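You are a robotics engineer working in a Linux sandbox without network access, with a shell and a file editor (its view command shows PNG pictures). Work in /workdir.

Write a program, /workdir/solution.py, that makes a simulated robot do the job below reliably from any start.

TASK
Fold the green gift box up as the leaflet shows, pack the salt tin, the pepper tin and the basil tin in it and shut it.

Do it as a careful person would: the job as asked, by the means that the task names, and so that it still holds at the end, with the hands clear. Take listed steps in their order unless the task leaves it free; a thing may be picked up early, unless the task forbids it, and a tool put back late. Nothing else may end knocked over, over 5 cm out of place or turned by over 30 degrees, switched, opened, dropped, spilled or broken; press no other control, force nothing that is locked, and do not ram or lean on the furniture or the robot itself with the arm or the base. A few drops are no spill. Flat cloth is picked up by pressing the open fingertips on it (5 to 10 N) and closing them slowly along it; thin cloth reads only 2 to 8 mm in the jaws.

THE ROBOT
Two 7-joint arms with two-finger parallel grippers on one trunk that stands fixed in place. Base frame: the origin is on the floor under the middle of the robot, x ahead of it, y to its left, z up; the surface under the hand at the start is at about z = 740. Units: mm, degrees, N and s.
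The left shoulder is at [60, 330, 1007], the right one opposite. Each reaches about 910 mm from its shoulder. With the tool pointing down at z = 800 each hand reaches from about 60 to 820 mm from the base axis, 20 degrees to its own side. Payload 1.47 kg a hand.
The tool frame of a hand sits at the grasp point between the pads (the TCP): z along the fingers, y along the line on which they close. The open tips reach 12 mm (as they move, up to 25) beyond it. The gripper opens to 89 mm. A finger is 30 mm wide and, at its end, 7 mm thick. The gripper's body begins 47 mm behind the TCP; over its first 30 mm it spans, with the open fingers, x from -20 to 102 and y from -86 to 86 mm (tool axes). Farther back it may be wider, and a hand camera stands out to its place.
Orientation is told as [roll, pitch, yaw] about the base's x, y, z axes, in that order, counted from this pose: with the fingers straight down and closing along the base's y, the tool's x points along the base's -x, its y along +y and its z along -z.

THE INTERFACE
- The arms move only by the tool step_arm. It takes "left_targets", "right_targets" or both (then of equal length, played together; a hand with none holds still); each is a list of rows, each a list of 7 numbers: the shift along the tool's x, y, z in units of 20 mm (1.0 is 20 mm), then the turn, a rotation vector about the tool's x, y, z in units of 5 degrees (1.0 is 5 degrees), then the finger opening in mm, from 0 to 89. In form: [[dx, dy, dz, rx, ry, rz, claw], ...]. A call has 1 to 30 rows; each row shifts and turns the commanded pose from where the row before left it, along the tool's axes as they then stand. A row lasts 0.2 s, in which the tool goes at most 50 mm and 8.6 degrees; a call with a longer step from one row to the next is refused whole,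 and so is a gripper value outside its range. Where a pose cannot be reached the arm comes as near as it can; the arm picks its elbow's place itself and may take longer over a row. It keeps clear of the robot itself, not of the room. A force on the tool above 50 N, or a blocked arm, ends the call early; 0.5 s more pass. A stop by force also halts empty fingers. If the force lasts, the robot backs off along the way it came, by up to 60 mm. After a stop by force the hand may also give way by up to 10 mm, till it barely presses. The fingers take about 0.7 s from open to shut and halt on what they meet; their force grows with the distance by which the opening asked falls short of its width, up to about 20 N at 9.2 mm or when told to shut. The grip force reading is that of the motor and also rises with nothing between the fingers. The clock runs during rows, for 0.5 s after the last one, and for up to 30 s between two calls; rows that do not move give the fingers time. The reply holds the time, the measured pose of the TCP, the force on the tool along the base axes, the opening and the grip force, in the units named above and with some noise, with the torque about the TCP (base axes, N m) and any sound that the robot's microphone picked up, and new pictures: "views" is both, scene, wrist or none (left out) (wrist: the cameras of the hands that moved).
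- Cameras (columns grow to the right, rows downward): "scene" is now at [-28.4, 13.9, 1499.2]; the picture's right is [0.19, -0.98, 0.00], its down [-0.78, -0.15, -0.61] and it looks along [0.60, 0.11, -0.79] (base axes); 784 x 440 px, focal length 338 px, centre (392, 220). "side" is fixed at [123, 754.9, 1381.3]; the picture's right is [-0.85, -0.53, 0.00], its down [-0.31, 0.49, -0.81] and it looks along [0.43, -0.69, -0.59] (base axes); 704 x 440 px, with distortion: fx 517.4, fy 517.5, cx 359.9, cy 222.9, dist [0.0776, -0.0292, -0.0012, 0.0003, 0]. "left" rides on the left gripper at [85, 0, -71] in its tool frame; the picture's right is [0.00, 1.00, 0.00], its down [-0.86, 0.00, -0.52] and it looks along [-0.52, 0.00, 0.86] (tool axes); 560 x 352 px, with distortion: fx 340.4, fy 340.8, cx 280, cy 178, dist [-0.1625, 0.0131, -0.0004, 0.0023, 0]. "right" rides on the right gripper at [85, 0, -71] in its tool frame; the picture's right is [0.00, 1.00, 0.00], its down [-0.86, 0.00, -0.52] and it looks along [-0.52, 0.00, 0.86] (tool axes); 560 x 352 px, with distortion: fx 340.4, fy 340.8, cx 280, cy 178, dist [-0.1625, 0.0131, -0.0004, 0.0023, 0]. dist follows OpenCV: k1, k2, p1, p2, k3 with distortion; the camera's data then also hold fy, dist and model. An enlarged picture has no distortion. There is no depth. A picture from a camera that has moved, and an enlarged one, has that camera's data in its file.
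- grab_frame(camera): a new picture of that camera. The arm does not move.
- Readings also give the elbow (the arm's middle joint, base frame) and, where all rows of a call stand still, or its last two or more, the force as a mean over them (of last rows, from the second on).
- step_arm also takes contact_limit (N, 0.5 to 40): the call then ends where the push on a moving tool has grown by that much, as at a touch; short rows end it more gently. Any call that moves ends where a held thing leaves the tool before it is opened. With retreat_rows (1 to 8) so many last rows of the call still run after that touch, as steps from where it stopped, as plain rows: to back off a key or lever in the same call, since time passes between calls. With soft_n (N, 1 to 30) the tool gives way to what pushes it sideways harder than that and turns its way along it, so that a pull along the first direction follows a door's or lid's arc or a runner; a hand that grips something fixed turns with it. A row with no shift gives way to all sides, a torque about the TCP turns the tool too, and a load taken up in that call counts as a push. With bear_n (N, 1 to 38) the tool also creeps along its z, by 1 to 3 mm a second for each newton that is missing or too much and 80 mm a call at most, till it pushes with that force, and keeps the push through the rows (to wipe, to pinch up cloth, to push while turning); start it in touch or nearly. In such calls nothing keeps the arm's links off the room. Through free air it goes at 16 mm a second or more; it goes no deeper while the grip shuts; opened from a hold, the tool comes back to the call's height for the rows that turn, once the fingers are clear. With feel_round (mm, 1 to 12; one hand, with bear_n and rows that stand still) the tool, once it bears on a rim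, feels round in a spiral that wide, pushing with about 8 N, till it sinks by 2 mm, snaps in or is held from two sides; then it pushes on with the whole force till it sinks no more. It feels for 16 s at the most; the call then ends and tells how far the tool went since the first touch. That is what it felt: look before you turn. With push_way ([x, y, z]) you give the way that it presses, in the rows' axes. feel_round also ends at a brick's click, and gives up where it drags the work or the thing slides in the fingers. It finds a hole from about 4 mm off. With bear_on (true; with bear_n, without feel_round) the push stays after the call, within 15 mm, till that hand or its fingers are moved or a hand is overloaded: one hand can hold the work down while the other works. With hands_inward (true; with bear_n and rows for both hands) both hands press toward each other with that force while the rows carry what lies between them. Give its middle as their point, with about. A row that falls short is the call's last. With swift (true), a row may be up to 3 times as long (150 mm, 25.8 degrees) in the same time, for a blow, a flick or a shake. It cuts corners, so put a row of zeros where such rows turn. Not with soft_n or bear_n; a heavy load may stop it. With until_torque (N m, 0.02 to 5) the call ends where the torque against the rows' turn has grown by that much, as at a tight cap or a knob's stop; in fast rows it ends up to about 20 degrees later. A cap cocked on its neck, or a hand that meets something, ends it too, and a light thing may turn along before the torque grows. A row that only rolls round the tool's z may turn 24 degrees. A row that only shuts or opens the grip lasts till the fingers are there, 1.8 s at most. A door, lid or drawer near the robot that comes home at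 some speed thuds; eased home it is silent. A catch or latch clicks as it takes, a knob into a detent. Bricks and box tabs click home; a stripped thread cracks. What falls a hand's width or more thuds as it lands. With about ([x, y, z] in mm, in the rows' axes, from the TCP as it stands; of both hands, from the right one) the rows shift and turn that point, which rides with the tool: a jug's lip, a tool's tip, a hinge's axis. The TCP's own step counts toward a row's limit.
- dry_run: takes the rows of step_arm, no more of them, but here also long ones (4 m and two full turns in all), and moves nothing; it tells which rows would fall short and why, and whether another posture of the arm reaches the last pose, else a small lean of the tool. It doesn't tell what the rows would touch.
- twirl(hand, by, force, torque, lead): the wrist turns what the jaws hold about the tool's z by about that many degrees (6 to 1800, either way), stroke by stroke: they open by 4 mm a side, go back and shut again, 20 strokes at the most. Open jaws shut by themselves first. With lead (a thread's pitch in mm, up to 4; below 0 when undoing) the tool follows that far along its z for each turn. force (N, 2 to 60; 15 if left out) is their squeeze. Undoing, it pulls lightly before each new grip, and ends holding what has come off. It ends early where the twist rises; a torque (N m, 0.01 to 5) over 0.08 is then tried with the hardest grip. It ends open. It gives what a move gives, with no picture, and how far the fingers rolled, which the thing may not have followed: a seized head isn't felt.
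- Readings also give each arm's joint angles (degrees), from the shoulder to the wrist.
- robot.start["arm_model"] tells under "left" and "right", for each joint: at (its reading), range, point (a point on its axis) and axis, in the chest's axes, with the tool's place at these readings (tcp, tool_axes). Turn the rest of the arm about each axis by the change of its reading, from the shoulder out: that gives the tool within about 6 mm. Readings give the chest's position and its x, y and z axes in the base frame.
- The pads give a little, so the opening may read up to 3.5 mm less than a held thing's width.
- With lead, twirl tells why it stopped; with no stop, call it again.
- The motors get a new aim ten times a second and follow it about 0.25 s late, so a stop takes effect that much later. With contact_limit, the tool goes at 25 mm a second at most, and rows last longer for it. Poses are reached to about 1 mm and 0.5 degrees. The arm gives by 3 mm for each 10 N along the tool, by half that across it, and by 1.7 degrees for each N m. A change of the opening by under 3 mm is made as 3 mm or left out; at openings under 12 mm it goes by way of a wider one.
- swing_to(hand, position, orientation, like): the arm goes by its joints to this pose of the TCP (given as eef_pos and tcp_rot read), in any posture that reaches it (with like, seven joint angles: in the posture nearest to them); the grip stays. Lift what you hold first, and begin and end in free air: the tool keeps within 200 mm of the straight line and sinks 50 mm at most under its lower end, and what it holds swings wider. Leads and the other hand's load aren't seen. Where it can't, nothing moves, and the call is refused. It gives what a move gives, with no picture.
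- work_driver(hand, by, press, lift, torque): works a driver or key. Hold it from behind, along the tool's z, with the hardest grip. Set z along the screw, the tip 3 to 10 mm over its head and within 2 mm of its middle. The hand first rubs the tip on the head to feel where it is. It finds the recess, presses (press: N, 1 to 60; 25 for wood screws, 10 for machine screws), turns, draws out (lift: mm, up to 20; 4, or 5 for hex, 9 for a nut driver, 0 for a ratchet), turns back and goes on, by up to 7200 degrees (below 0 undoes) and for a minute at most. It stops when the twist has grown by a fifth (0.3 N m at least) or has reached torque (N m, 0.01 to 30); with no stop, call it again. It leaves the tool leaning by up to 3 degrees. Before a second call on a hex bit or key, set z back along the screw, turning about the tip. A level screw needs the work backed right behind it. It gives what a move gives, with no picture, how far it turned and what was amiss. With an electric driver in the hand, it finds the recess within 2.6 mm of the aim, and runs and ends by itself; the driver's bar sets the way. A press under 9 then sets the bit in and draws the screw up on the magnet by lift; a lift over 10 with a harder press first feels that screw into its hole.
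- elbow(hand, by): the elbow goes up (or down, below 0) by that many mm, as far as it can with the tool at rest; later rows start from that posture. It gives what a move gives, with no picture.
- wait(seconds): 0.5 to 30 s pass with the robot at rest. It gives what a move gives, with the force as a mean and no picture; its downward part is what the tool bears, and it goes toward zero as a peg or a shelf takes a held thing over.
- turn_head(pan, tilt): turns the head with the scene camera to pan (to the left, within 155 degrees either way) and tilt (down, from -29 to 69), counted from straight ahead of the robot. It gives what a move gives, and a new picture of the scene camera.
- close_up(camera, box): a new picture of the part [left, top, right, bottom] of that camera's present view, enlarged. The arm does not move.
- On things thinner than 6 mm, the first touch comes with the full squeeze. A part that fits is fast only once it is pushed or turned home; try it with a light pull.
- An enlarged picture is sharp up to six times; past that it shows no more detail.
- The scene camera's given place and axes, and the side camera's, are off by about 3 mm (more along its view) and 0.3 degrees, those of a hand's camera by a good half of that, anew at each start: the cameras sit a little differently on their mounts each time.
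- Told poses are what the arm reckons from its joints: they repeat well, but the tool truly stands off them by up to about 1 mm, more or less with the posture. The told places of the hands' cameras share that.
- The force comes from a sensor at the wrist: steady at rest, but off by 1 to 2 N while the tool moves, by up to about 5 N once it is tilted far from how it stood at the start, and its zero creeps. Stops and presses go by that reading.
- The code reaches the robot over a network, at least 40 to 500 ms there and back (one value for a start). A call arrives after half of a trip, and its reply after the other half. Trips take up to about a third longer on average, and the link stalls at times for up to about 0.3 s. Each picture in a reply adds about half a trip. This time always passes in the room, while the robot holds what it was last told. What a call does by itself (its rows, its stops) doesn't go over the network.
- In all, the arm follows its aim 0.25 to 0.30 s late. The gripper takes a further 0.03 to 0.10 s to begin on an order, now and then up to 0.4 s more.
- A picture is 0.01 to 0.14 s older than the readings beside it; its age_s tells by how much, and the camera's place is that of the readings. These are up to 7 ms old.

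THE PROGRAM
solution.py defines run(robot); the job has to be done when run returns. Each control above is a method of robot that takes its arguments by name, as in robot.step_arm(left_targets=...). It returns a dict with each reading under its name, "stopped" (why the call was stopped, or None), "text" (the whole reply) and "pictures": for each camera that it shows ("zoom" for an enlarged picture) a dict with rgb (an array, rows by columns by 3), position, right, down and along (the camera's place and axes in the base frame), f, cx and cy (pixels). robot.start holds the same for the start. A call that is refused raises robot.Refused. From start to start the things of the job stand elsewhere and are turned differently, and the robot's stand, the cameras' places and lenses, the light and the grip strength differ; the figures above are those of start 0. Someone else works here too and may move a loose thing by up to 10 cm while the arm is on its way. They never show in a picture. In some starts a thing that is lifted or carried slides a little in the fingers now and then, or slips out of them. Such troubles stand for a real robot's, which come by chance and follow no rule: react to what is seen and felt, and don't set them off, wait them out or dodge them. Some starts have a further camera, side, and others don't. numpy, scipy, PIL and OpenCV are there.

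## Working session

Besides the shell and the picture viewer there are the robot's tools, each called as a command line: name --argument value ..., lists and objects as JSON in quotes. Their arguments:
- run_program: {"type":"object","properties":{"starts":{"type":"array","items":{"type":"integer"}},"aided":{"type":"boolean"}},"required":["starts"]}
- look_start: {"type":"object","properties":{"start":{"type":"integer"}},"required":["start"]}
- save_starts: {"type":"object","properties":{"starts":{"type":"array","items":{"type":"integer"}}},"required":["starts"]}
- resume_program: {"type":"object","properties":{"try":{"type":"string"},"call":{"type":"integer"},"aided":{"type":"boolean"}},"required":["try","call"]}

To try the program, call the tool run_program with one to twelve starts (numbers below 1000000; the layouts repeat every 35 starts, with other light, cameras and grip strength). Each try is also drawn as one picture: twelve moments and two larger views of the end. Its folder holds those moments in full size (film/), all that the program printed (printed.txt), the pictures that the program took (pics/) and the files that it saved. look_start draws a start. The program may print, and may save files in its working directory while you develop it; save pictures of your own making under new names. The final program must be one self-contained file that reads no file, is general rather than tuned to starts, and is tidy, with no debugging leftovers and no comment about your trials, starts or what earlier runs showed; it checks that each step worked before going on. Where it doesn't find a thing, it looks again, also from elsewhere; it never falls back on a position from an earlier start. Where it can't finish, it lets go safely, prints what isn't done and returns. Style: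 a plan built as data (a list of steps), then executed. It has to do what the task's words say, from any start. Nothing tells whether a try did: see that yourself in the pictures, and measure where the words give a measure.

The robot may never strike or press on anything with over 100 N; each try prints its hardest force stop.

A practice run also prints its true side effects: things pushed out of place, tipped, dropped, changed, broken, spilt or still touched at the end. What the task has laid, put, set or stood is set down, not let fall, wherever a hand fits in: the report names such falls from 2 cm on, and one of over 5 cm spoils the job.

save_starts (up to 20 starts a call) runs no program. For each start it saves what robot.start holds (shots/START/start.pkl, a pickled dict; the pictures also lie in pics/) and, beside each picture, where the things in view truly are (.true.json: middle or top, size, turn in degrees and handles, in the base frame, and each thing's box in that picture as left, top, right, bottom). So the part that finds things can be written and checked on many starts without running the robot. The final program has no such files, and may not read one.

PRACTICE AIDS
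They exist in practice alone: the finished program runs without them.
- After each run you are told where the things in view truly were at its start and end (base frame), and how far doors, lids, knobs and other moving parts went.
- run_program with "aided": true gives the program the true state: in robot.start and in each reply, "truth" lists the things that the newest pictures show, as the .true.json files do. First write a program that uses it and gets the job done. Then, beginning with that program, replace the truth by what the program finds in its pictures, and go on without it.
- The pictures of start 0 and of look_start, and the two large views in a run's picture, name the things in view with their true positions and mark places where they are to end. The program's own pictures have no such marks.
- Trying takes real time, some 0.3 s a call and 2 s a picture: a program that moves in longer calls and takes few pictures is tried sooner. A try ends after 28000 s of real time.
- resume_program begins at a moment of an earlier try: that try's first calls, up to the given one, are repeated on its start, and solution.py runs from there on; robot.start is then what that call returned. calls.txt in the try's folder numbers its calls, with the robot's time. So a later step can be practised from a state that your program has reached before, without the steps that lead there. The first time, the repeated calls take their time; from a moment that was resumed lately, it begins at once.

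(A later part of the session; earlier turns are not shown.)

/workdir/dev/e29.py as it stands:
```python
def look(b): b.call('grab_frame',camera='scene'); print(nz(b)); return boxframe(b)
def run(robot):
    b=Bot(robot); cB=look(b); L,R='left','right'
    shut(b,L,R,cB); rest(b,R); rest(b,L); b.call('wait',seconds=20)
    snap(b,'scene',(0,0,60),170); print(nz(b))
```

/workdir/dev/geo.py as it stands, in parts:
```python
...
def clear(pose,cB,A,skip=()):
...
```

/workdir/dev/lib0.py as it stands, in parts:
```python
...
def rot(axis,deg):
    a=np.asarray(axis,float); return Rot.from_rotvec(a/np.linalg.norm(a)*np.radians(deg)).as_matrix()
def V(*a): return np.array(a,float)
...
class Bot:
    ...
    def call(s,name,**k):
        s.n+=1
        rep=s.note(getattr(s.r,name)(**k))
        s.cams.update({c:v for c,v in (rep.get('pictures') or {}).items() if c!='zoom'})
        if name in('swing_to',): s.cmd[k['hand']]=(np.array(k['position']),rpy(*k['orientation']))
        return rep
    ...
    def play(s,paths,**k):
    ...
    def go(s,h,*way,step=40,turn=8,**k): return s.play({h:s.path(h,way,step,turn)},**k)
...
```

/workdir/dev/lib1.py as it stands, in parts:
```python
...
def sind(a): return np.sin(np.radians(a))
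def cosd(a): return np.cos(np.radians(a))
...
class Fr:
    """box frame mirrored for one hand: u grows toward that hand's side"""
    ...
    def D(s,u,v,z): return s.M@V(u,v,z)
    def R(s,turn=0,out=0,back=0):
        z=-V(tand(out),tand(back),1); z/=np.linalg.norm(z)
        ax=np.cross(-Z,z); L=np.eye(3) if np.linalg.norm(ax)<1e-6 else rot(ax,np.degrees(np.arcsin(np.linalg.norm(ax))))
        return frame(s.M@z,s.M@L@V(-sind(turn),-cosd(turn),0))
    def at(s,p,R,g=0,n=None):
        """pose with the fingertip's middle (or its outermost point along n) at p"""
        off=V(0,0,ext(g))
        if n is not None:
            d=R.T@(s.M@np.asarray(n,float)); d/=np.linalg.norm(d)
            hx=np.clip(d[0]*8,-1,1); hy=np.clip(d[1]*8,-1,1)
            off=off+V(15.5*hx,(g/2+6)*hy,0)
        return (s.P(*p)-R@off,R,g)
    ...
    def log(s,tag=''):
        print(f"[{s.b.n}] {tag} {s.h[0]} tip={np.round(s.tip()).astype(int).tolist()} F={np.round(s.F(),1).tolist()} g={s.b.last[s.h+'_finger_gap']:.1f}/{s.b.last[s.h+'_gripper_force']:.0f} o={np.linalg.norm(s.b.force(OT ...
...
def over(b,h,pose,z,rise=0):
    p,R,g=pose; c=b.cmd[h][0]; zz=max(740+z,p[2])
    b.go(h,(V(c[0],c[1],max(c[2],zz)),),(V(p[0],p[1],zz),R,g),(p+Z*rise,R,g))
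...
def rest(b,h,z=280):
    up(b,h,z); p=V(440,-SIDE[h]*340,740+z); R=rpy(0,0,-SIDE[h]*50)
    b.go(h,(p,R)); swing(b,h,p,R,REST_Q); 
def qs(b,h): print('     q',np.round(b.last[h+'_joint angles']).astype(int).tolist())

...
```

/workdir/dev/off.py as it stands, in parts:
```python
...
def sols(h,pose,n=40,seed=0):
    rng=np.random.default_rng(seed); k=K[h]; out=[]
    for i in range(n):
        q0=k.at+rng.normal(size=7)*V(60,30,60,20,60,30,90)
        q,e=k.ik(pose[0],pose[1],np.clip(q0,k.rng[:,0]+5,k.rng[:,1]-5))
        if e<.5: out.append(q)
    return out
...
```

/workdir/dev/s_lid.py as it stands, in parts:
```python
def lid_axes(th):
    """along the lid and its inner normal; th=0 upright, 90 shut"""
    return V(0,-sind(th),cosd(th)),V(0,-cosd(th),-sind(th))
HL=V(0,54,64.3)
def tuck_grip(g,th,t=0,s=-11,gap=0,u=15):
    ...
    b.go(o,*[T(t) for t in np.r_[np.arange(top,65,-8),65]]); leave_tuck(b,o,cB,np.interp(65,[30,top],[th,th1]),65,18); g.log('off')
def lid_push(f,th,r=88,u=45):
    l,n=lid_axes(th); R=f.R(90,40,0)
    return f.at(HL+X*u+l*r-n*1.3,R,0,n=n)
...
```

```bash
cd /workdir; cat dev/off.py dev/kin.py dev/util.py dev/mont.py; cat dev/t5.py | head -40
```

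```text
import glob
for f in ['lib0','lib1','kin']: exec(open(f'/workdir/dev/{f}.py').read())
for f in sorted(glob.glob('/workdir/dev/s_*.py')): exec(open(f).read())
S=pickle.load(open('/workdir/shots/2/start.pkl','rb'))
K={h:Kin(S['arm_model'][h],S['chest position']) for h in('left','right')}
def sols(h,pose,n=40,seed=0):
    rng=np.random.default_rng(seed); k=K[h]; out=[]
    for i in range(n):
        q0=k.at+rng.normal(size=7)*V(60,30,60,20,60,30,90)
        q,e=k.ik(pose[0],pose[1],np.clip(q0,k.rng[:,0]+5,k.rng[:,1]-5))
        if e<.5: out.append(q)
    return out
def elbow(h,q): return K[h].fk(q)[2][3]
exec(open('/workdir/dev/geo.py').read())
class Kin:
    def __init__(s,m,chest):
        s.at=np.array(m['at'],float); s.rng=np.array(m['range'],float)
        s.pt=np.array(m['point'],float)+np.array(chest); s.ax=np.array(m['axis'],float); s.ax/=np.linalg.norm(s.ax,axis=1)[:,None]
        s.tcp=np.array(m['tcp'],float)+np.array(chest); s.R=np.array(m['tool_axes'],float).T
        u,_,vt=np.linalg.svd(s.R); s.R=u@vt
    def fk(s,q):
        R=np.eye(3); t=np.zeros(3); P=[];A=[]
        Rs=Rot.from_rotvec(s.ax*np.radians(np.asarray(q)-s.at)[:,None]).as_matrix()
        for i in range(7):
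            P.append(R@s.pt[i]+t); A.append(R@s.ax[i])
            t=R@(s.pt[i]-Rs[i]@s.pt[i])+t; R=R@Rs[i]
        return R@s.tcp+t,R@s.R,np.array(P),np.array(A)
    def ik(s,p,R,q,pull=None,it=60):
        q=np.array(q,float)
        for k in range(it):
            t,Q,P,A=s.fk(q)
            e=np.r_[(p-t)/200,Rot.from_matrix(R@Q.T).as_rotvec()]
            J=np.c_[np.cross(A,t-P)/200,A].T
            Ji=J.T@np.linalg.inv(J@J.T+1e-3*np.eye(6))
            d=Ji@e
            if pull is not None and k<it-10: d+=(np.eye(7)-Ji@J)@np.radians(pull-q)*0.3
            elif np.linalg.norm(e)<1e-4: break
            d=np.degrees(d); d*=min(1,15/max(1e-9,np.abs(d).max()))
            q=np.clip(q+d,s.rng[:,0]+3,s.rng[:,1]-3)
        t,Q,P,A=s.fk(q)
        return q,np.linalg.norm(p-t)+200*np.linalg.norm(Rot.from_matrix(R@Q.T).as_rotvec())
exec(open('/workdir/dev/lib0.py').read())
import json,cv2,glob
from PIL import Image
def load(f):
    f=f.replace('.png','')
    c=json.load(open(f+'.json')); c={k:np.array(v) if isinstance(v,list) else v for k,v in c.items()}; c['rgb']=np.array(Image.open(f+'.png').convert('RGB')); return c
import sys
from PIL import Image, ImageDraw
out=sys.argv[1]; cols=int(sys.argv[2]); fs=sys.argv[3:]
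ims=[Image.open(f).convert('RGB') for f in fs]
w=max(i.width for i in ims); h=max(i.height for i in ims)
sc=min(1,1900/(w*cols)); w=int(w*sc); h=int(h*sc)
W=Image.new('RGB',(w*cols,h*((len(ims)+cols-1)//cols)))
for i,im in enumerate(ims):
    im=im.resize((int(im.width*sc),int(im.height*sc)),Image.LANCZOS); ImageDraw.Draw(im).text((4,2),fs[i].split('/')[-1],fill=(255,255,0))
    W.paste(im,((i%cols)*w,(i//cols)*h))
W.save(out)
exec(open('/workdir/dev/off.py').read())
cB=(V(500,0,740),rot(Z,-90)); f=Fr(None,'right',cB)
for a in range(-25,160,15):
    print(a,[clear(ear_pose(f,1,80,a),cB,dict(fw=90,bw=W,l=7,rfe=-24,rbe=max(a,0)),skip=[('rbe','tip')])[0] for W in(68,82)],clear(ear_pose(f,-1,90,a),cB,dict(fw=90,bw=75,l=7,rbe=88,rfe=max(a,-24)),skip=[('rfe','tip')])[:2])
```

```bash
cd /workdir; python - <<'EOF'
s=open('dev/s_lid.py').read()
s=s[:s.index('def lid_push')]
s+='''def lid_push(f,th,r=88,u=5):
    l,n=lid_axes(th); R=f.R(0,np.interp(th,[0,45],[5,25]),np.interp(th,[-30,10],[15,0]))
    return f.at(HL+X*u+l*r-n*1.3,R,0,n=n)
def tuck_push(f,th,t,r=36,u=30):
    l,_=lid_axes(th); e,n=lid_axes(th+t); R=f.R(60,40,-35)
    return f.at(HL+X*u+l*105+e*r-n*1.3,R,0,n=n)
def stop_pose(f,d=0): return f.at((15,-55.3-d,52),f.R(65,62,-45),0,n=(0,1,0))
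def shut(b,A,B,cB):
    fa,fb=Fr(b,A,cB),Fr(b,B,cB)
    s=stop_pose(fb,25); over(b,B,(s[0]+fb.D(60,0,10),s[1],0),150); b.go(B,s); b.go(B,stop_pose(fb,0),step=10); qs(b,B)
    s=lid_push(fa,-30); over(b,A,(s[0]+fa.D(110,0,10),s[1],0),230); b.go(A,s); qs(b,A)
    for tt in (range(-30,1,6),range(6,31,6),(36,42,48,52)):
        b.go(A,*[lid_push(fa,th) for th in tt],step=12); fa.log(f'lid {tt[-1]}'); fb.log()
    s=stop_pose(fb,25); b.go(B,s,(s[0]+fb.D(80,-10,10),))
    over(b,B,tuck_push(fb,52,30),140)
    for tt in (range(35,86,10),range(92,117,6)):
        b.go(B,*[tuck_push(fb,52,t) for t in tt],step=12); fb.log(f'tuck {tt[-1]}')
    for tt in ((54,57),(60,63,66)):
        b.play({A:[lid_push(fa,th) for th in tt],B:[tuck_push(fb,th,np.interp(th,[57,66],[116,110]),np.interp(th,[48,66],[36,26])) for th in tt]}); fa.log(f'lid {tt[-1]}')
    b.go(B,(b.cmd[B][0]+fb.D(10,-30,15),),(b.cmd[B][0]+fb.D(120,-60,90),)); fa.log('alone')
    for tt in ((70,74,78),(81,84,87),(89,90,91)):
        b.go(A,*[lid_push(fa,th) for th in tt],step=12); fa.log(f'lid {tt[-1]}')
    b.call('wait',seconds=3); b.go(A,*[lid_push(fa,th) for th in (88,84,78,70,60)],step=12); fa.log('off')
'''
open('dev/s_lid.py','w').write(s)
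EOF
cat > dev/t6.py <<'EOF'
exec(open('/workdir/dev/off.py').read())
cB=(V(490,0,740),rot(Z,-90)); fa=Fr(None,'left',cB); fb=Fr(None,'right',cB)
T=dict(fw=90,bw=90,rfe=90,lfe=90,rbe=90,lbe=90,row=90,low=90,rwt=90,lwt=90,riw=90,liw=90,rlw=88,llw=88)
for th in (-17,0,20,40,52,60):
    A=dict(T,l=th,tf=61); print(th,clear(lid_push(fa,th),cB,A,skip=[('l','tip')])[:2],clear(stop_pose(fb),cB,A,skip=[('fw','tip')])[:3])
for th,t in ((52,61),(52,90),(52,116),(60,114),(66,110)):
    A=dict(T,l=th,tf=t); print(th,t,clear(tuck_push(fb,th,t,np.interp(th,[48,66],[36,26])),cB,A,skip=[('tf','tip')])[:3])
print(clear(lid_push(fa,90),cB,dict(T,l=90,tf=90),skip=[('l','tip')])[:3])
for p in (stop_pose(fb),tuck_push(fb,52,116)):
    print([np.round(q).astype(int).tolist() for q in sols('right',p,6)])
EOF
python dev/t6.py
```

```text
-17 [(-3, 'tf', 'tip-1'), (-3, 'tf', 'tip1')] [(15, 'fw', 'kn1'), (22, 'fw', 'kn-1'), (27, 'fw', 'link1')]
0 [(1, 'tf', 'tip-1'), (1, 'tf', 'tip1')] [(15, 'fw', 'kn1'), (22, 'fw', 'kn-1'), (27, 'fw', 'link1')]
20 [(5, 'tf', 'tip-1'), (5, 'tf', 'tip1')] [(15, 'fw', 'kn1'), (22, 'fw', 'kn-1'), (27, 'fw', 'link1')]
40 [(10, 'tf', 'tip-1'), (10, 'tf', 'tip1')] [(3, 'tf', 'body'), (5, 'tf', 'link1'), (15, 'fw', 'kn1')]
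52 [(12, 'tf', 'tip-1'), (12, 'tf', 'tip1')] [(-12, 'tf', 'link1'), (-4, 'tf', 'body'), (10, 'tf', 'kn1')]
60 [(14, 'tf', 'tip-1'), (14, 'tf', 'tip1')] [(-8, 'tf', 'link1'), (-7, 'tf', 'kn1'), (0, 'tf', 'body')]
52 61 [(22, 'l', 'tip1'), (27, 'l', 'tip-1'), (28, 'tf', 'kn-1')]
52 90 [(30, 'fw', 'tip-1'), (30, 'l', 'tip1'), (30, 'tf', 'kn1')]
52 116 [(18, 'l', 'kn1'), (18, 'tf', 'kn1'), (24, 'fw', 'tip-1')]
60 114 [(15, 'fw', 'tip-1'), (15, 'l', 'kn1'), (15, 'tf', 'kn1')]
66 110 [(7, 'fw', 'tip-1'), (13, 'fw', 'tip1'), (15, 'l', 'kn1')]
[(0, 'tf', 'tip1'), (3, 'fw', 'tip1'), (3, 'tf', 'tip-1')]
[[118, -82, -112, 142, -172, 18, 23], [135, -75, -116, 159, -6, -48, -134], [130, -89, -109, 159, 10, -48, -156], [134, -78, -115, 159, -3, -48, -137], [139, -70, -120, 158, -12, -49, -125]]
[[126, -41, -100, 142, -141, 15, 26], [146, -27, -107, 159, 14, -35, -110], [151, -22, -116, 159, 2, -34, -97], [150, -22, -115, 159, 3, -34, -99], [153, -20, -119, 159, -1, -34, -94]]
```

```bash
cd /workdir; sed -i 's/def lid_push(f,th,r=88,u=5)/def lid_push(f,th,r=88,u=-35)/; s/f.at((15,-55.3-d,52),f.R(65,62,-45)/f.at((58,-55.3-d,54),f.R(65,62,-45)/; s/s\[0\]+fa.D(110,0,10)/s[0]+fa.D(150,0,10)/' dev/s_lid.py; python dev/t6.py | head -6; cat dev/lib0.py dev/lib1.py dev/s_*.py dev/e29.py > solution.py
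```

```text
-17 [(-3, 'tf', 'tip-1'), (-3, 'tf', 'tip1')] [(9, 'rwt', 'tip1'), (12, 'rfe', 'tip1'), (13, 'riw', 'tip1')]
0 [(1, 'tf', 'tip-1'), (1, 'tf', 'tip1')] [(9, 'rwt', 'tip1'), (12, 'rfe', 'tip1'), (13, 'riw', 'tip1')]
20 [(5, 'tf', 'tip-1'), (5, 'tf', 'tip1')] [(9, 'rwt', 'tip1'), (12, 'rfe', 'tip1'), (13, 'riw', 'tip1')]
40 [(10, 'tf', 'tip-1'), (10, 'tf', 'tip1')] [(9, 'rwt', 'tip1'), (12, 'rfe', 'tip1'), (13, 'riw', 'tip1')]
52 [(12, 'tf', 'tip-1'), (12, 'tf', 'tip1')] [(9, 'rwt', 'tip1'), (12, 'rfe', 'tip1'), (13, 'riw', 'tip1')]
60 [(14, 'tf', 'tip-1'), (14, 'tf', 'tip1')] [(6, 'tf', 'kn1'), (6, 'tf', 'tip1'), (9, 'rwt', 'tip1')]
```

resume_program --try "053_start2" --call 305 --aided true

```text
start 2: the program ran to its end; ended at 742 s after 30 calls; force stops 0; side effects: none; picture: runs/055_start2/film.png
truly, at the start (base frame, mm): green gift box middle [588.0, 30.0, 741.0], turned -173.0 degrees; salt tin middle [536.0, 240.0, 749.0], turned -74.0 degrees; green gift box inside top [589.0, 26.0, 743.0], turned -173.0 degrees; pepper tin middle [542.0, -304.0, 749.0], turned 0.0 degrees; basil tin middle [553.0, -385.0, 749.0], turned 28.0 degrees; green gift box right lid wing middle [509.0, -151.0, 741.0], turned to 0.0 degrees (shut 90.0, open 0.0); green gift box right front ear middle [470.0, 100.0, 741.0], turned to -0.0 degrees (shut 90.0, open 0.0); green gift box right back ear middle [490.0, -67.0, 741.0], turned to 0.0 degrees (shut 90.0, open 0.0); green gift box right outer wall middle [469.0, 15.0, 741.0], turned to -0.0 degrees (shut 90.0, open 0.0); green gift box right wall top middle [434.0, 11.0, 741.0], turned to 0.0 degrees (shut 90.0, open 0.0); green gift box front wall middle [578.0, 114.0, 741.0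], turned to 0.0 degrees (shut 90.0, open 0.0); green gift box right inner wall middle [400.0, 7.0, 741.0], turned to 0.0 degrees (shut 90.0, open 0.0); green gift box lid middle [609.0, -139.0, 741.0], turned to -0.0 degrees (shut 90.0, open 0.0); green gift box tuck flap middle [619.0, -218.0, 741.0], turned to -0.0 degrees (shut 90.0, open 0.0); green gift box back wall middle [599.0, -55.0, 741.0], turned to -0.0 degrees (shut 90.0, open 0.0); green gift box left front ear middle [686.0, 126.0, 741.0], turned to -0.0 degrees (shut 90.0, open 0.0)
truly, at the end (base frame, mm): green gift box middle [499.0, -6.0, 741.0], turned -90.0 degrees; salt tin middle [503.0, 51.0, 752.0], turned 177.0 degrees; pepper tin middle [500.0, 9.0, 752.0], turned -2.0 degrees; basil tin middle [503.0, -43.0, 752.0], turned 2.0 degrees; green gift box right lid wing middle [497.0, -84.0, 822.0], turned to 88.1 degrees (shut 90.0, open 0.0); green gift box right wall top middle [499.0, -92.0, 805.0], turned to 88.7 degrees (shut 90.0, open 0.0); green gift box left lid wing middle [498.0, 71.0, 822.0], turned to 88.9 degrees (shut 90.0, open 0.0); green gift box left wall top middle [500.0, 79.0, 804.0], turned to 93.3 degrees (shut 90.0, open 0.0); green gift box right outer wall middle [499.0, -95.0, 773.0], turned to 89.6 degrees (shut 90.0, open 0.0); green gift box right inner wall middle [499.0, -88.0, 774.0], turned to 90.6 degrees (shut 90.0, open 0.0); green gift box left outer wall middle [500.0, 82.0, 773.0], turned to 89.6 degrees (shut 90.0, open 0.0); green gift box left inner wall middle [500.0, 75.0, 773.0], turned to 86.1 degrees (shut 90.0, open 0.0); green gift box tuck flap middle [448.0, -6.0, 865.0], turned to 61.2 degrees (shut 90.0, open 0.0); green gift box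 lid middle [513.0, -6.0, 840.0], turned to 46.8 degrees (shut 90.0, open 0.0); green gift box front wall middle [446.0, -6.0, 773.0], turned to 90.6 degrees (shut 90.0, open 0.0); green gift box back wall middle [553.0, -7.0, 773.0], turned to 91.2 degrees (shut 90.0, open 0.0)
truly, parts that move: green gift box right lid wing turns from 90 (shut) to 0 (open) degrees: 0 at the start, 0 to 88.8 on the way, 88.1 at the end; green gift box right front ear turns from 90 (shut) to 0 (open) degrees: -0 at the start, -0 to -0 on the way, -0 at the end; green gift box right back ear turns from 90 (shut) to 0 (open) degrees: 0 at the start, 0 to 0 on the way, 0 at the end; green gift box right outer wall turns from 90 (shut) to 0 (open) degrees: -0 at the start, -0 to 89.6 on the way, 89.6 at the end; green gift box right wall top turns from 90 (shut) to 0 (open) degrees: 0 at the start, 0 to 88.7 on the way, 88.7 at the end; green gift box front wall turns from 90 (shut) to 0 (open) degrees: 0 at the start, 0 to 90.7 on the way, 90.6 at the end; green gift box right inner wall turns from 90 (shut) to 0 (open) degrees: 0 at the start, 0 to 90.6 on the way, 90.6 at the end; green gift box lid turns from 90 (shut) to 0 (open) degrees: -0 at the start, -17.3 to 77.9 on the way, 46.8 at the end
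0 degrees)']
     q [175, -75, -92, 53, -62, 103, -127]
   SHORT ['left hand (row 1: joint 1 at its end (1 is at the shoulder); short by 10.0 mm and 0.0 degrees)']
[7] lid 0 l tip=[8, 114, 138] F=[-0.5, -0.6, -0.6] g=0.0/21 o=1|bw=91 fw=90 liw=86 llw=89 low=90 lwt=93 l=-17 riw=91 rlw=88 rwt=89 tf=61 @487,1,-89,0
[7]  r tip=[50, -68, 57] F=[0.3, -0.7, -0.6] g=0.0/22 o=1|bw=91 fw=90 liw=86 llw=89 low=90 lwt=93 l=-17 riw=91 rlw=88 rwt=89 tf=61 @487,1,-89,0
[8] lid 30 l tip=[-42, 26, 143] F=[0.4, 1.2, 0.9] g=0.0/22 o=2|bw=91 fw=90 liw=86 llw=89 low=90 lwt=93 l=26 riw=91 rlw=88 rwt=89 tf=61 @489,-2,-90,3
[8]  r tip=[50, -69, 57] F=[0.1, -2.1, -1.1] g=0.0/22 o=2|bw=91 fw=90 liw=86 llw=89 low=90 lwt=93 l=26 riw=91 rlw=88 rwt=89 tf=61 @489,-2,-90,3
[9] lid 52 l tip=[-41, 1, 122] F=[0.6, 1.3, 0.6] g=0.0/21 o=2|bw=91 fw=91 liw=86 llw=89 low=90 lwt=93 l=49 riw=91 rlw=88 rwt=89 tf=61 @489,-2,-90,3
[9]  r tip=[50, -69, 57] F=[0.4, -2.1, -0.3] g=0.0/22 o=2|bw=91 fw=91 liw=86 llw=89 low=90 lwt=93 l=49 riw=91 rlw=88 rwt=89 tf=61 @489,-2,-90,3
[12] tuck 85 r tip=[18, -64, 105] F=[-0.7, -1.3, 1.9] g=0.0/23 o=1|bw=91 fw=91 liw=86 llw=89 low=90 lwt=93 l=51 riw=91 rlw=88 rwt=89 tf=88 @487,-4,-92,0
[13] tuck 116 r tip=[20, -51, 92] F=[0.4, -2.8, -0.2] g=0.0/23 o=2|bw=91 fw=91 liw=86 llw=89 low=90 lwt=93 l=54 riw=91 rlw=88 rwt=89 tf=94 @501,-5,-89,0
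[14] lid 57 l tip=[-42, -4, 116] F=[-0.5, 0.1, -0.3] g=0.0/22 o=2|bw=91 fw=91 liw=86 llw=89 low=90 lwt=93 l=60 riw=91 rlw=88 rwt=89 tf=89 @501,-5,-89,0
[15] lid 66 l tip=[-42, -11, 103] F=[0.3, 0.1, 0.2] g=0.0/21 o=1|bw=91 fw=91 liw=86 llw=89 low=90 lwt=93 l=68 riw=91 rlw=89 rwt=89 tf=76 @502,-5,-89,0
[16] alone l tip=[-41, -11, 104] F=[0.3, -0.4, 0.6] g=0.0/22 o=1|bw=91 fw=91 liw=86 llw=89 low=90 lwt=93 l=67 riw=91 rlw=89 rwt=89 tf=61 @501,-5,-90,0
[17] lid 78 l tip=[-41, -17, 87] F=[0.6, -0.8, 1.7] g=0.0/21 o=1|bw=91 fw=91 liw=86 llw=89 low=90 lwt=93 l=77 riw=91 rlw=89 rwt=89 tf=61 @500,-5,-90,0
[18] lid 87 l tip=[-41, -25, 85] F=[4.7, 0.8, 19.1] g=0.0/21 o=1|bw=91 fw=91 liw=86 llw=89 low=90 lwt=93 l=78 riw=91 rlw=89 rwt=89 tf=61 @500,-6,-90,5
[19] lid 91 l tip=[-41, -32, 85] F=[7.4, 0.9, 26.9] g=0.0/21 o=1|bw=91 fw=91 liw=86 llw=89 low=90 lwt=93 l=78 riw=91 rlw=89 rwt=89 tf=61 @499,-6,-90,10
[21] off l tip=[-41, -7, 112] F=[-0.4, -0.4, -0.4] g=0.0/22 o=1|bw=91 fw=91 liw=86 llw=89 low=90 lwt=93 l=62 riw=91 rlw=88 rwt=89 tf=61 @500,-6,-90,0
bw=91 fw=91 liw=86 llw=89 low=90 lwt=93 l=47 riw=91 rlw=88 row=90 rwt=89 tf=61 @499,-6,-90,0
```

```bash
cd /workdir; python - <<'EOF'
s=open('dev/s_lid.py').read()
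s=s[:s.index('def lid_push')]
s+='''def stop_pose(f,d=0): return f.at((58,-55.3-d,54),f.R(65,62,-45),0,n=(0,1,0))
def vee(f,th,r,lean=0,t=None,gap=89,u=0):
    l,n=lid_axes(th); P=HL+X*u+l*r-n*1.3; c=V(0,-cosd(lean),-sind(lean))
    if t is not None:
        _,m=lid_axes(th+t); gap=(HL+l*105-m*1.3-P)@m/(c@m)
    return f.at(P+c*gap/2,f.R(90,0,-lean),gap)
def shut(b,A,B,cB):
    fa,fb=Fr(b,A,cB),Fr(b,B,cB)
    s=stop_pose(fb,25); over(b,B,(s[0]+fb.D(60,0,10),s[1],0),150); b.go(B,s); b.go(B,stop_pose(fb,0),step=10); qs(b,B)
    P=lambda th:vee(fa,th,np.interp(th,[-30,0,50],[104,94,80]),u=-20)
    over(b,A,P(-30),250); qs(b,A)
    for tt in (range(-30,1,6),range(6,31,6),(36,42,48,52)):
        b.go(A,*[P(th) for th in tt],step=12); fa.log(f'lid {tt[-1]}')
    s=stop_pose(fb,25); b.go(B,s,(s[0]+fb.D(80,-10,10),)); rest(b,B)
    Q=lambda th,t:vee(fa,th,np.interp(t,[61,116],[80,70]),np.interp(t,[61,116],[0,20])+th-52,t,u=-20)
    for tt in ((55,55,61,70,80),(90,100),(108,116,116)):
        b.go(A,*[Q(52,t) for t in tt],step=12); fa.log(f'tuck {tt[-1]}'); qs(b,A)
    for tt in ((54,57),(60,62,64)):
        b.go(A,*[Q(th,116) for th in tt],step=12); fa.log(f'lid {tt[-1]}')
    b.go(A,*[vee(fa,64,70,l,gap=g,u=-20) for l,g in ((26,48),(18,56),(10,64),(3,70))]); fa.log('open')
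    for tt in ((70,74,78),(81,84,87),(89,90),(91,)):
        b.go(A,*[vee(fa,th,np.interp(th,[64,90],[70,85]),gap=70,u=-20) for th in tt],step=12); fa.log(f'lid {tt[-1]}')
    b.call('wait',seconds=3); b.go(A,*[vee(fa,th,85,gap=70,u=-20) for th in (88,84,78,70,60)],step=12); fa.log('off')
'''
open('dev/s_lid.py','w').write(s)
EOF
cat dev/lib0.py dev/lib1.py dev/s_*.py dev/e29.py > solution.py
```

```text
(no output)
```

resume_program --try "053_start2" --call 305 --aided true

```text
start 2: the program ran to its end; ended at 738 s after 32 calls; force stops 0; side effects: none; picture: runs/056_start2/film.png
truly, at the start (base frame, mm): green gift box middle [588.0, 30.0, 741.0], turned -173.0 degrees; salt tin middle [536.0, 240.0, 749.0], turned -74.0 degrees; green gift box inside top [589.0, 26.0, 743.0], turned -173.0 degrees; pepper tin middle [542.0, -304.0, 749.0], turned 0.0 degrees; basil tin middle [553.0, -385.0, 749.0], turned 28.0 degrees; green gift box right lid wing middle [509.0, -151.0, 741.0], turned to 0.0 degrees (shut 90.0, open 0.0); green gift box right front ear middle [470.0, 100.0, 741.0], turned to -0.0 degrees (shut 90.0, open 0.0); green gift box right back ear middle [490.0, -67.0, 741.0], turned to 0.0 degrees (shut 90.0, open 0.0); green gift box right outer wall middle [469.0, 15.0, 741.0], turned to -0.0 degrees (shut 90.0, open 0.0); green gift box right wall top middle [434.0, 11.0, 741.0], turned to 0.0 degrees (shut 90.0, open 0.0); green gift box front wall middle [578.0, 114.0, 741.0], turned to 0.0 degrees (shut 90.0, open 0.0); green gift box right inner wall middle [400.0, 7.0, 741.0], turned to 0.0 degrees (shut 90.0, open 0.0); green gift box lid middle [609.0, -139.0, 741.0], turned to -0.0 degrees (shut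 90.0, open 0.0); green gift box tuck flap middle [619.0, -218.0, 741.0], turned to -0.0 degrees (shut 90.0, open 0.0); green gift box back wall middle [599.0, -55.0, 741.0], turned to -0.0 degrees (shut 90.0, open 0.0); green gift box left front ear middle [686.0, 126.0, 741.0], turned to -0.0 degrees (shut 90.0, open 0.0)
truly, at the end (base frame, mm): green gift box middle [460.0, -1.0, 741.0], turned -91.0 degrees; salt tin middle [470.0, 58.0, 752.0], turned 178.0 degrees; pepper tin middle [469.0, 16.0, 752.0], turned -3.0 degrees; basil tin middle [467.0, -38.0, 752.0], turned 0.0 degrees; green gift box right lid wing middle [457.0, -78.0, 823.0], turned to 88.1 degrees (shut 90.0, open 0.0); green gift box left lid wing middle [459.0, 77.0, 823.0], turned to 88.8 degrees (shut 90.0, open 0.0); green gift box right wall top middle [459.0, -86.0, 805.0], turned to 88.7 degrees (shut 90.0, open 0.0); green gift box left wall top middle [461.0, 85.0, 804.0], turned to 93.3 degrees (shut 90.0, open 0.0); green gift box right outer wall middle [459.0, -89.0, 773.0], turned to 89.6 degrees (shut 90.0, open 0.0); green gift box left outer wall middle [461.0, 88.0, 773.0], turned to 89.6 degrees (shut 90.0, open 0.0); green gift box right inner wall middle [459.0, -82.0, 774.0], turned to 90.6 degrees (shut 90.0, open 0.0); green gift box left inner wall middle [461.0, 81.0, 773.0], turned to 86.1 degrees (shut 90.0, open 0.0); green gift box tuck flap middle [412.0, 0.0, 860.0], turned to 75.3 degrees (shut 90.0, open 0.0); green gift box lid middle [474.0, -1.0, 840.0], turned to 46.5 degrees (shut 90.0, open 0.0); green gift box front wall middle [406.0, 0.0, 773.0], turned to 90.1 degrees (shut 90.0, open 0.0); green gift box back wall middle [513.0, -1.0, 773.0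], turned to 91.0 degrees (shut 90.0, open 0.0)
truly, parts that move: green gift box right lid wing turns from 90 (shut) to 0 (open) degrees: 0 at the start, 0 to 88.8 on the way, 88.1 at the end; green gift box right front ear turns from 90 (shut) to 0 (open) degrees: -0 at the start, -0 to -0 on the way, -0 at the end; green gift box right back ear turns from 90 (shut) to 0 (open) degrees: 0 at the start, 0 to 0 on the way, 0 at the end; green gift box right outer wall turns from 90 (shut) to 0 (open) degrees: -0 at the start, -0 to 89.6 on the way, 89.6 at the end; green gift box right wall top turns from 90 (shut) to 0 (open) degrees: 0 at the start, 0 to 88.7 on the way, 88.7 at the end; green gift box front wall turns from 90 (shut) to 0 (open) degrees: 0 at the start, 0 to 90.1 on the way, 90.1 at the end; green gift box right inner wall turns from 90 (shut) to 0 (open) degrees: 0 at the start, 0 to 90.6 on the way, 90.6 at the end; green gift box lid turns from 90 (shut) to 0 (open) degrees: -0 at the start, -17.3 to 77.6 on the way, 46.5 at the end
bw=91 fw=90 liw=86 llw=89 low=90 lwt=93 l=-17 riw=91 rlw=88 rwt=89 tf=61 @487,1,-89,0
     q [133, -60, -129, 161, -32, -44, -110]
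     q [74, 40, -53, 87, 34, 70, -73]
[6] lid 0 l tip=[-20, 11, 159] F=[-0.4, 0.1, -0.7] g=88.3/0 o=1|bw=91 fw=90 liw=86 llw=89 low=90 lwt=93 l=-2 riw=91 rlw=88 rwt=89 tf=61 @486,1,-89,0
[7] lid 30 l tip=[-20, -31, 140] F=[-0.4, 0.9, 1.5] g=88.7/2 o=1|bw=91 fw=90 liw=86 llw=89 low=90 lwt=93 l=26 riw=91 rlw=88 rwt=89 tf=61 @486,1,-89,0
[8] lid 52 l tip=[-20, -53, 116] F=[0.0, -0.1, 1.9] g=88.7/1 o=0|bw=91 fw=90 liw=86 llw=89 low=90 lwt=93 l=49 riw=91 rlw=88 rwt=89 tf=61 @486,1,-89,0
[13] tuck 80 l tip=[-21, -24, 120] F=[2.8, -0.6, 16.5] g=63.3/25 o=1|bw=91 fw=90 liw=86 llw=89 low=90 lwt=93 l=28 riw=91 rlw=88 rwt=89 tf=99 @474,-1,-90,0
     q [104, 28, -65, 117, 26, 47, -64]
[14] tuck 100 l tip=[-22, -17, 115] F=[0.5, 2.4, 14.1] g=55.7/25 o=0|bw=91 fw=90 liw=86 llw=89 low=90 lwt=93 l=27 riw=91 rlw=88 rwt=89 tf=115 @474,-1,-90,0
     q [109, 29, -68, 122, 24, 37, -61]
[15] tuck 116 l tip=[-21, -18, 103] F=[-1.1, -0.8, 2.4] g=38.4/4 o=0|bw=91 fw=90 liw=86 llw=89 low=90 lwt=93 l=41 riw=91 rlw=88 rwt=89 tf=132 @474,0,-90,0
     q [112, 30, -69, 125, 25, 31, -60]
[16] lid 57 l tip=[-20, -21, 97] F=[-1.0, -1.8, 3.0] g=38.0/3 o=0|bw=91 fw=90 liw=86 llw=89 low=90 lwt=93 l=48 riw=91 rlw=88 rwt=89 tf=132 @474,0,-89,0
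[17] lid 64 l tip=[-21, -25, 88] F=[-1.1, -2.5, 4.4] g=38.0/3 o=0|bw=91 fw=90 liw=86 llw=89 low=90 lwt=93 l=56 riw=91 rlw=88 rwt=89 tf=132 @475,0,-89,0
[18] open l tip=[-20, -43, 96] F=[0.1, -0.7, 2.5] g=69.9/1 o=1|bw=91 fw=90 liw=86 llw=89 low=90 lwt=93 l=54 riw=91 rlw=88 rwt=89 tf=80 @473,0,-89,0
[19] lid 78 l tip=[-20, -57, 84] F=[-0.3, 0.1, 1.7] g=69.9/1 o=0|bw=91 fw=90 liw=86 llw=89 low=90 lwt=93 l=70 riw=91 rlw=89 rwt=89 tf=75 @467,-1,-90,0
[20] lid 87 l tip=[-20, -60, 75] F=[2.1, 2.0, 8.8] g=71.2/4 o=0|bw=91 fw=90 liw=86 llw=89 low=90 lwt=93 l=78 riw=91 rlw=89 rwt=89 tf=75 @465,0,-90,0
[21] lid 90 l tip=[-20, -59, 74] F=[1.6, 4.0, 12.7] g=72.0/6 o=1|bw=91 fw=90 liw=86 llw=89 low=90 lwt=93 l=78 riw=91 rlw=89 rwt=89 tf=75 @465,0,-90,0
[22] lid 91 l tip=[-20, -58, 73] F=[1.5, 5.2, 14.3] g=72.4/8 o=0|bw=91 fw=90 liw=86 llw=89 low=90 lwt=93 l=78 riw=91 rlw=89 rwt=89 tf=75 @465,0,-90,0
[24] off l tip=[-20, -54, 108] F=[-0.6, -1.3, -0.8] g=69.5/0 o=0|bw=91 fw=90 liw=86 llw=89 low=90 lwt=93 l=49 riw=91 rlw=88 rwt=89 tf=76 @460,0,-91,0
bw=91 fw=90 liw=86 llw=89 low=90 lwt=93 l=46 riw=91 rlw=88 row=90 rwt=89 tf=75 @460,-1,-91,0
```

```bash
cd /workdir; python - <<'EOF'
s=open('dev/s_lid.py').read()
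s=s[:s.index('def vee')].replace('HL=V(0,54,64.3)','HL=V(0,52.5,64)')
s+='''def vee(f,th,r,lean=0,t=None,gap=89,u=-20,d=28):
    l,n=lid_axes(th); P=HL+X*u+l*r+n*.5
    if t is not None:
        e,m=lid_axes(th+t); c=HL+X*u+l*105+e*d-m*.5-P; gap=np.linalg.norm(c); lean=np.degrees(np.arctan2(-c[2],-c[1]))
    return f.at(P+V(0,-cosd(lean),-sind(lean))*gap/2,f.R(90,0,-lean),gap)
def shut(b,A,B,cB):
    fa,fb=Fr(b,A,cB),Fr(b,B,cB)
    s=stop_pose(fb,25); over(b,B,(s[0]+fb.D(60,0,10),s[1],0),150); b.go(B,s); b.go(B,stop_pose(fb,0),step=10); qs(b,B)
    P=lambda th:vee(fa,th,np.interp(th,[-30,0,50],[104,94,80]))
    over(b,A,P(-30),250); qs(b,A)
    for tt in (range(-30,31,6),(36,42,48,52,55)):
        b.go(A,*[P(th) for th in tt],step=12); fa.log(f'lid {tt[-1]}')
    s=stop_pose(fb,25); b.go(B,s,(s[0]+fb.D(80,-10,10),)); rest(b,B)
    b.go(A,*[vee(fa,55,80,-10,gap=g) for g in (89,89,78,67,56,48,48)]); fa.log('near')
    Q=lambda th,t:vee(fa,th,80,t=t)
    for tt in ((61,70,80),(90,100),(108,116,116)):
        b.go(A,*[Q(55,t) for t in tt],step=12); fa.log(f'tuck {tt[-1]}'); qs(b,A)
    for tt in ((58,61),(64,67,70)):
        b.go(A,*[Q(th,114) for th in tt],step=12); fa.log(f'lid {tt[-1]}')
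    b.go(A,*[vee(fa,70,80,l,gap=g) for l,g in ((36,38),(28,46),(20,54),(12,62),(4,70))]); fa.log('open')
    for tt in ((74,78),(81,84,87),(89,90),(91,)):
        b.go(A,*[vee(fa,th,80,gap=70) for th in tt],step=12); fa.log(f'lid {tt[-1]}')
    b.call('wait',seconds=3); b.go(A,*[vee(fa,th,80,gap=70) for th in (88,84,78,70,60)],step=12); fa.log('off')
'''
open('dev/s_lid.py','w').write(s)
EOF
cat dev/lib0.py dev/lib1.py dev/s_*.py dev/e29.py > solution.py
```

```text
(no output)
```

resume_program --try "053_start2" --call 305 --aided true

```text
start 2: the program ran to its end; ended at 744 s after 33 calls; force stops 0; side effects: none; picture: runs/057_start2/film.png
truly, at the start (base frame, mm): green gift box middle [588.0, 30.0, 741.0], turned -173.0 degrees; salt tin middle [536.0, 240.0, 749.0], turned -74.0 degrees; green gift box inside top [589.0, 26.0, 743.0], turned -173.0 degrees; pepper tin middle [542.0, -304.0, 749.0], turned 0.0 degrees; basil tin middle [553.0, -385.0, 749.0], turned 28.0 degrees; green gift box right lid wing middle [509.0, -151.0, 741.0], turned to 0.0 degrees (shut 90.0, open 0.0); green gift box right front ear middle [470.0, 100.0, 741.0], turned to -0.0 degrees (shut 90.0, open 0.0); green gift box right back ear middle [490.0, -67.0, 741.0], turned to 0.0 degrees (shut 90.0, open 0.0); green gift box right outer wall middle [469.0, 15.0, 741.0], turned to -0.0 degrees (shut 90.0, open 0.0); green gift box right wall top middle [434.0, 11.0, 741.0], turned to 0.0 degrees (shut 90.0, open 0.0); green gift box front wall middle [578.0, 114.0, 741.0], turned to 0.0 degrees (shut 90.0, open 0.0); green gift box right inner wall middle [400.0, 7.0, 741.0], turned to 0.0 degrees (shut 90.0, open 0.0); green gift box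 lid middle [609.0, -139.0, 741.0], turned to -0.0 degrees (shut 90.0, open 0.0); green gift box tuck flap middle [619.0, -218.0, 741.0], turned to -0.0 degrees (shut 90.0, open 0.0); green gift box back wall middle [599.0, -55.0, 741.0], turned to -0.0 degrees (shut 90.0, open 0.0); green gift box left front ear middle [686.0, 126.0, 741.0], turned to -0.0 degrees (shut 90.0, open 0.0)
truly, at the end (base frame, mm): green gift box middle [490.0, -6.0, 741.0], turned -93.0 degrees; salt tin middle [498.0, 53.0, 752.0], turned 177.0 degrees; pepper tin middle [495.0, 11.0, 752.0], turned -5.0 degrees; basil tin middle [493.0, -43.0, 752.0], turned -2.0 degrees; green gift box right lid wing middle [484.0, -84.0, 822.0], turned to 88.1 degrees (shut 90.0, open 0.0); green gift box right wall top middle [486.0, -91.0, 805.0], turned to 88.7 degrees (shut 90.0, open 0.0); green gift box left lid wing middle [493.0, 71.0, 822.0], turned to 88.8 degrees (shut 90.0, open 0.0); green gift box left wall top middle [495.0, 79.0, 804.0], turned to 93.3 degrees (shut 90.0, open 0.0); green gift box right outer wall middle [486.0, -95.0, 773.0], turned to 89.6 degrees (shut 90.0, open 0.0); green gift box right inner wall middle [486.0, -88.0, 774.0], turned to 90.6 degrees (shut 90.0, open 0.0); green gift box left outer wall middle [495.0, 82.0, 773.0], turned to 89.6 degrees (shut 90.0, open 0.0); green gift box left inner wall middle [495.0, 75.0, 773.0], turned to 86.1 degrees (shut 90.0, open 0.0); green gift box tuck flap middle [439.0, -3.0, 865.0], turned to 60.9 degrees (shut 90.0, open 0.0); green gift box lid middle [504.0, -7.0, 840.0], turned to 46.9 degrees (shut 90.0, open 0.0); green gift box front wall middle [436.0, -3.0, 773.0], turned to 90.0 degrees (shut 90.0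, open 0.0); green gift box back wall middle [544.0, -9.0, 773.0], turned to 91.2 degrees (shut 90.0, open 0.0)
truly, parts that move: green gift box right lid wing turns from 90 (shut) to 0 (open) degrees: 0 at the start, 0 to 88.8 on the way, 88.1 at the end; green gift box right front ear turns from 90 (shut) to 0 (open) degrees: -0 at the start, -0 to -0 on the way, -0 at the end; green gift box right back ear turns from 90 (shut) to 0 (open) degrees: 0 at the start, 0 to 0 on the way, 0 at the end; green gift box right outer wall turns from 90 (shut) to 0 (open) degrees: -0 at the start, -0 to 89.6 on the way, 89.6 at the end; green gift box right wall top turns from 90 (shut) to 0 (open) degrees: 0 at the start, 0 to 88.7 on the way, 88.7 at the end; green gift box front wall turns from 90 (shut) to 0 (open) degrees: 0 at the start, 0 to 90 on the way, 90 at the end; green gift box right inner wall turns from 90 (shut) to 0 (open) degrees: 0 at the start, 0 to 90.6 on the way, 90.6 at the end; green gift box lid turns from 90 (shut) to 0 (open) degrees: -0 at the start, -17.3 to 77.5 on the way, 46.9 at the end
w=89 low=90 lwt=93 l=-17 riw=91 rlw=88 rwt=89 tf=61 @487,1,-89,0
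     q [133, -60, -129, 161, -32, -44, -110]
     q [76, 40, -54, 88, 34, 70, -73]
[6] lid 30 l tip=[-20, -34, 139] F=[-1.1, 1.2, 0.9] g=88.7/2 o=1|bw=91 fw=90 liw=86 llw=89 low=90 lwt=93 l=28 riw=91 rlw=88 rwt=89 tf=61 @486,1,-89,0
[7] lid 55 l tip=[-20, -57, 110] F=[-1.2, 0.7, 1.1] g=88.7/1 o=1|bw=91 fw=90 liw=86 llw=89 low=90 lwt=93 l=54 riw=91 rlw=88 rwt=89 tf=61 @486,1,-89,0
[12] near l tip=[-20, -37, 114] F=[-0.5, -2.3, 1.0] g=46.7/1 o=1|bw=91 fw=90 liw=86 llw=89 low=90 lwt=93 l=49 riw=91 rlw=88 rwt=89 tf=75 @474,-1,-90,0
[13] tuck 80 l tip=[-20, -33, 109] F=[-0.1, -1.6, 0.9] g=40.5/0 o=1|bw=91 fw=90 liw=86 llw=89 low=90 lwt=93 l=54 riw=91 rlw=88 rwt=89 tf=80 @486,0,-89,0
     q [101, 28, -63, 117, 27, 48, -65]
[14] tuck 100 l tip=[-21, -29, 106] F=[-1.4, -1.1, 1.0] g=32.9/2 o=1|bw=91 fw=90 liw=86 llw=89 low=90 lwt=93 l=57 riw=91 rlw=88 rwt=89 tf=87 @493,-1,-89,0
     q [113, 29, -70, 125, 25, 34, -60]
   left the tool 3
[16] tuck 116 l tip=[-20, -26, 104] F=[0.4, -1.4, 0.9] g=29.3/0 o=1|bw=91 fw=90 liw=86 llw=89 low=90 lwt=93 l=60 riw=91 rlw=88 rwt=89 tf=80 @501,0,-89,0
     q [120, 33, -73, 131, 24, 24, -55]
[17] lid 61 l tip=[-20, -31, 95] F=[-1.1, -1.0, 0.5] g=29.3/1 o=1|bw=91 fw=90 liw=86 llw=89 low=90 lwt=93 l=65 riw=91 rlw=88 rwt=89 tf=75 @503,0,-89,0
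[18] lid 70 l tip=[-20, -34, 82] F=[-0.8, -1.4, 0.6] g=29.3/0 o=0|bw=91 fw=90 liw=86 llw=89 low=90 lwt=93 l=73 riw=91 rlw=89 rwt=89 tf=71 @505,0,-89,0
[19] open l tip=[-20, -58, 90] F=[-0.2, -0.9, 0.9] g=69.5/1 o=1|bw=91 fw=90 liw=86 llw=89 low=90 lwt=93 l=71 riw=91 rlw=89 rwt=89 tf=61 @497,-4,-91,0
[20] lid 78 l tip=[-20, -61, 83] F=[-0.1, -0.5, 3.3] g=69.9/1 o=1|bw=91 fw=90 liw=86 llw=89 low=90 lwt=93 l=77 riw=91 rlw=89 rwt=89 tf=61 @496,-5,-91,0
[21] lid 87 l tip=[-20, -61, 69] F=[0.7, 0.5, 3.3] g=72.4/2 o=1|bw=91 fw=90 liw=86 llw=89 low=90 lwt=93 l=78 riw=91 rlw=89 rwt=89 tf=61 @493,-5,-91,15
[22] lid 90 l tip=[-19, -61, 67] F=[1.0, 0.9, 4.8] g=72.8/3 o=1|bw=91 fw=90 liw=86 llw=89 low=90 lwt=93 l=78 riw=91 rlw=89 rwt=89 tf=61 @493,-5,-91,17
[23] lid 91 l tip=[-20, -61, 65] F=[0.7, 0.8, 4.4] g=72.8/2 o=1|bw=91 fw=90 liw=86 llw=89 low=90 lwt=93 l=78 riw=91 rlw=89 rwt=89 tf=61 @493,-5,-92,18
[25] off l tip=[-21, -52, 105] F=[-1.0, -0.0, -0.2] g=69.5/0 o=1|bw=91 fw=90 liw=86 llw=89 low=90 lwt=93 l=61 riw=91 rlw=88 rwt=89 tf=61 @491,-6,-93,0
bw=91 fw=90 liw=86 llw=89 low=90 lwt=93 l=47 riw=91 rlw=88 row=90 rwt=89 tf=61 @490,-6,-93,0
```

```bash
cd /workdir; python - <<'EOF'
s=open('dev/s_lid.py').read()
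s=s[:s.index('def vee')]
s+='''def back_stop(f,d=0): return f.at((50,55.3+d,35),f.R(115,55,35),0,n=(0,-1,0))
def vee(f,th,r,lean=0,t=None,gap=89,u=-20,d=40):
    l,n=lid_axes(th); P=HL+X*u+l*r+n*.5
    if t is not None:
        e,m=lid_axes(th+t); c=HL+X*u+l*105+e*d-m*.5-P; gap=np.linalg.norm(c); lean=np.degrees(np.arctan2(-c[2],-c[1]))
    return f.at(P+V(0,-cosd(lean),-sind(lean))*gap/2,f.R(90,0,-lean),gap)
def shut(b,A,B,cB):
    fa,fb=Fr(b,A,cB),Fr(b,B,cB)
    s=stop_pose(fb,25); over(b,B,(s[0]+fb.D(60,0,10),s[1],0),150); b.go(B,s); b.go(B,stop_pose(fb,0),step=10); qs(b,B)
    P=lambda th:vee(fa,th,np.interp(th,[-30,0,50],[104,94,72]),np.interp(th,[30,55],[0,-12]))
    over(b,A,P(-30),250); qs(b,A)
    for tt in (range(-30,31,6),(36,42,48,52,55)):
        b.go(A,*[P(th) for th in tt],step=12); fa.log(f'lid {tt[-1]}')
    s=stop_pose(fb,25); e=back_stop(fb,20); b.go(B,s,(s[0]+fb.D(90,-10,10),),(e[0]+fb.D(90,0,10),e[1]),e); b.go(B,back_stop(fb),step=8); qs(b,B)
    b.go(A,*[vee(fa,55,72,-12,gap=g) for g in np.arange(89,65,-3.2)]); fa.log('near')
    Q=lambda th,t:vee(fa,th,72,t=t)
    for tt in ((61,70,80),(88,95,102),(109,116,116)):
        b.go(A,*[Q(55,t) for t in tt],step=12); fa.log(f'tuck {tt[-1]}'); fb.log()
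    for tt in ((58,61),(64,67)):
        b.go(A,*[Q(th,116) for th in tt],step=12); fa.log(f'lid {tt[-1]}')
    b.go(A,*[vee(fa,67,72,l,gap=g) for l,g in zip(np.linspace(36,0,9),np.linspace(42,70,9))]); fa.log('open')
    for tt in ((70,74,78),(81,84,87),(89,90),(91,)):
        b.go(A,*[vee(fa,th,76,gap=70) for th in tt],step=12); fa.log(f'lid {tt[-1]}')
    b.call('wait',seconds=3); b.go(A,*[vee(fa,th,76,gap=70) for th in (88,84,78,70,60)],step=12); fa.log('off')
    b.go(B,e,(e[0]+fb.D(90,0,10),))
'''
open('dev/s_lid.py','w').write(s)
EOF
cat dev/lib0.py dev/lib1.py dev/s_*.py dev/e29.py > solution.py
```

```text
(no output)
```

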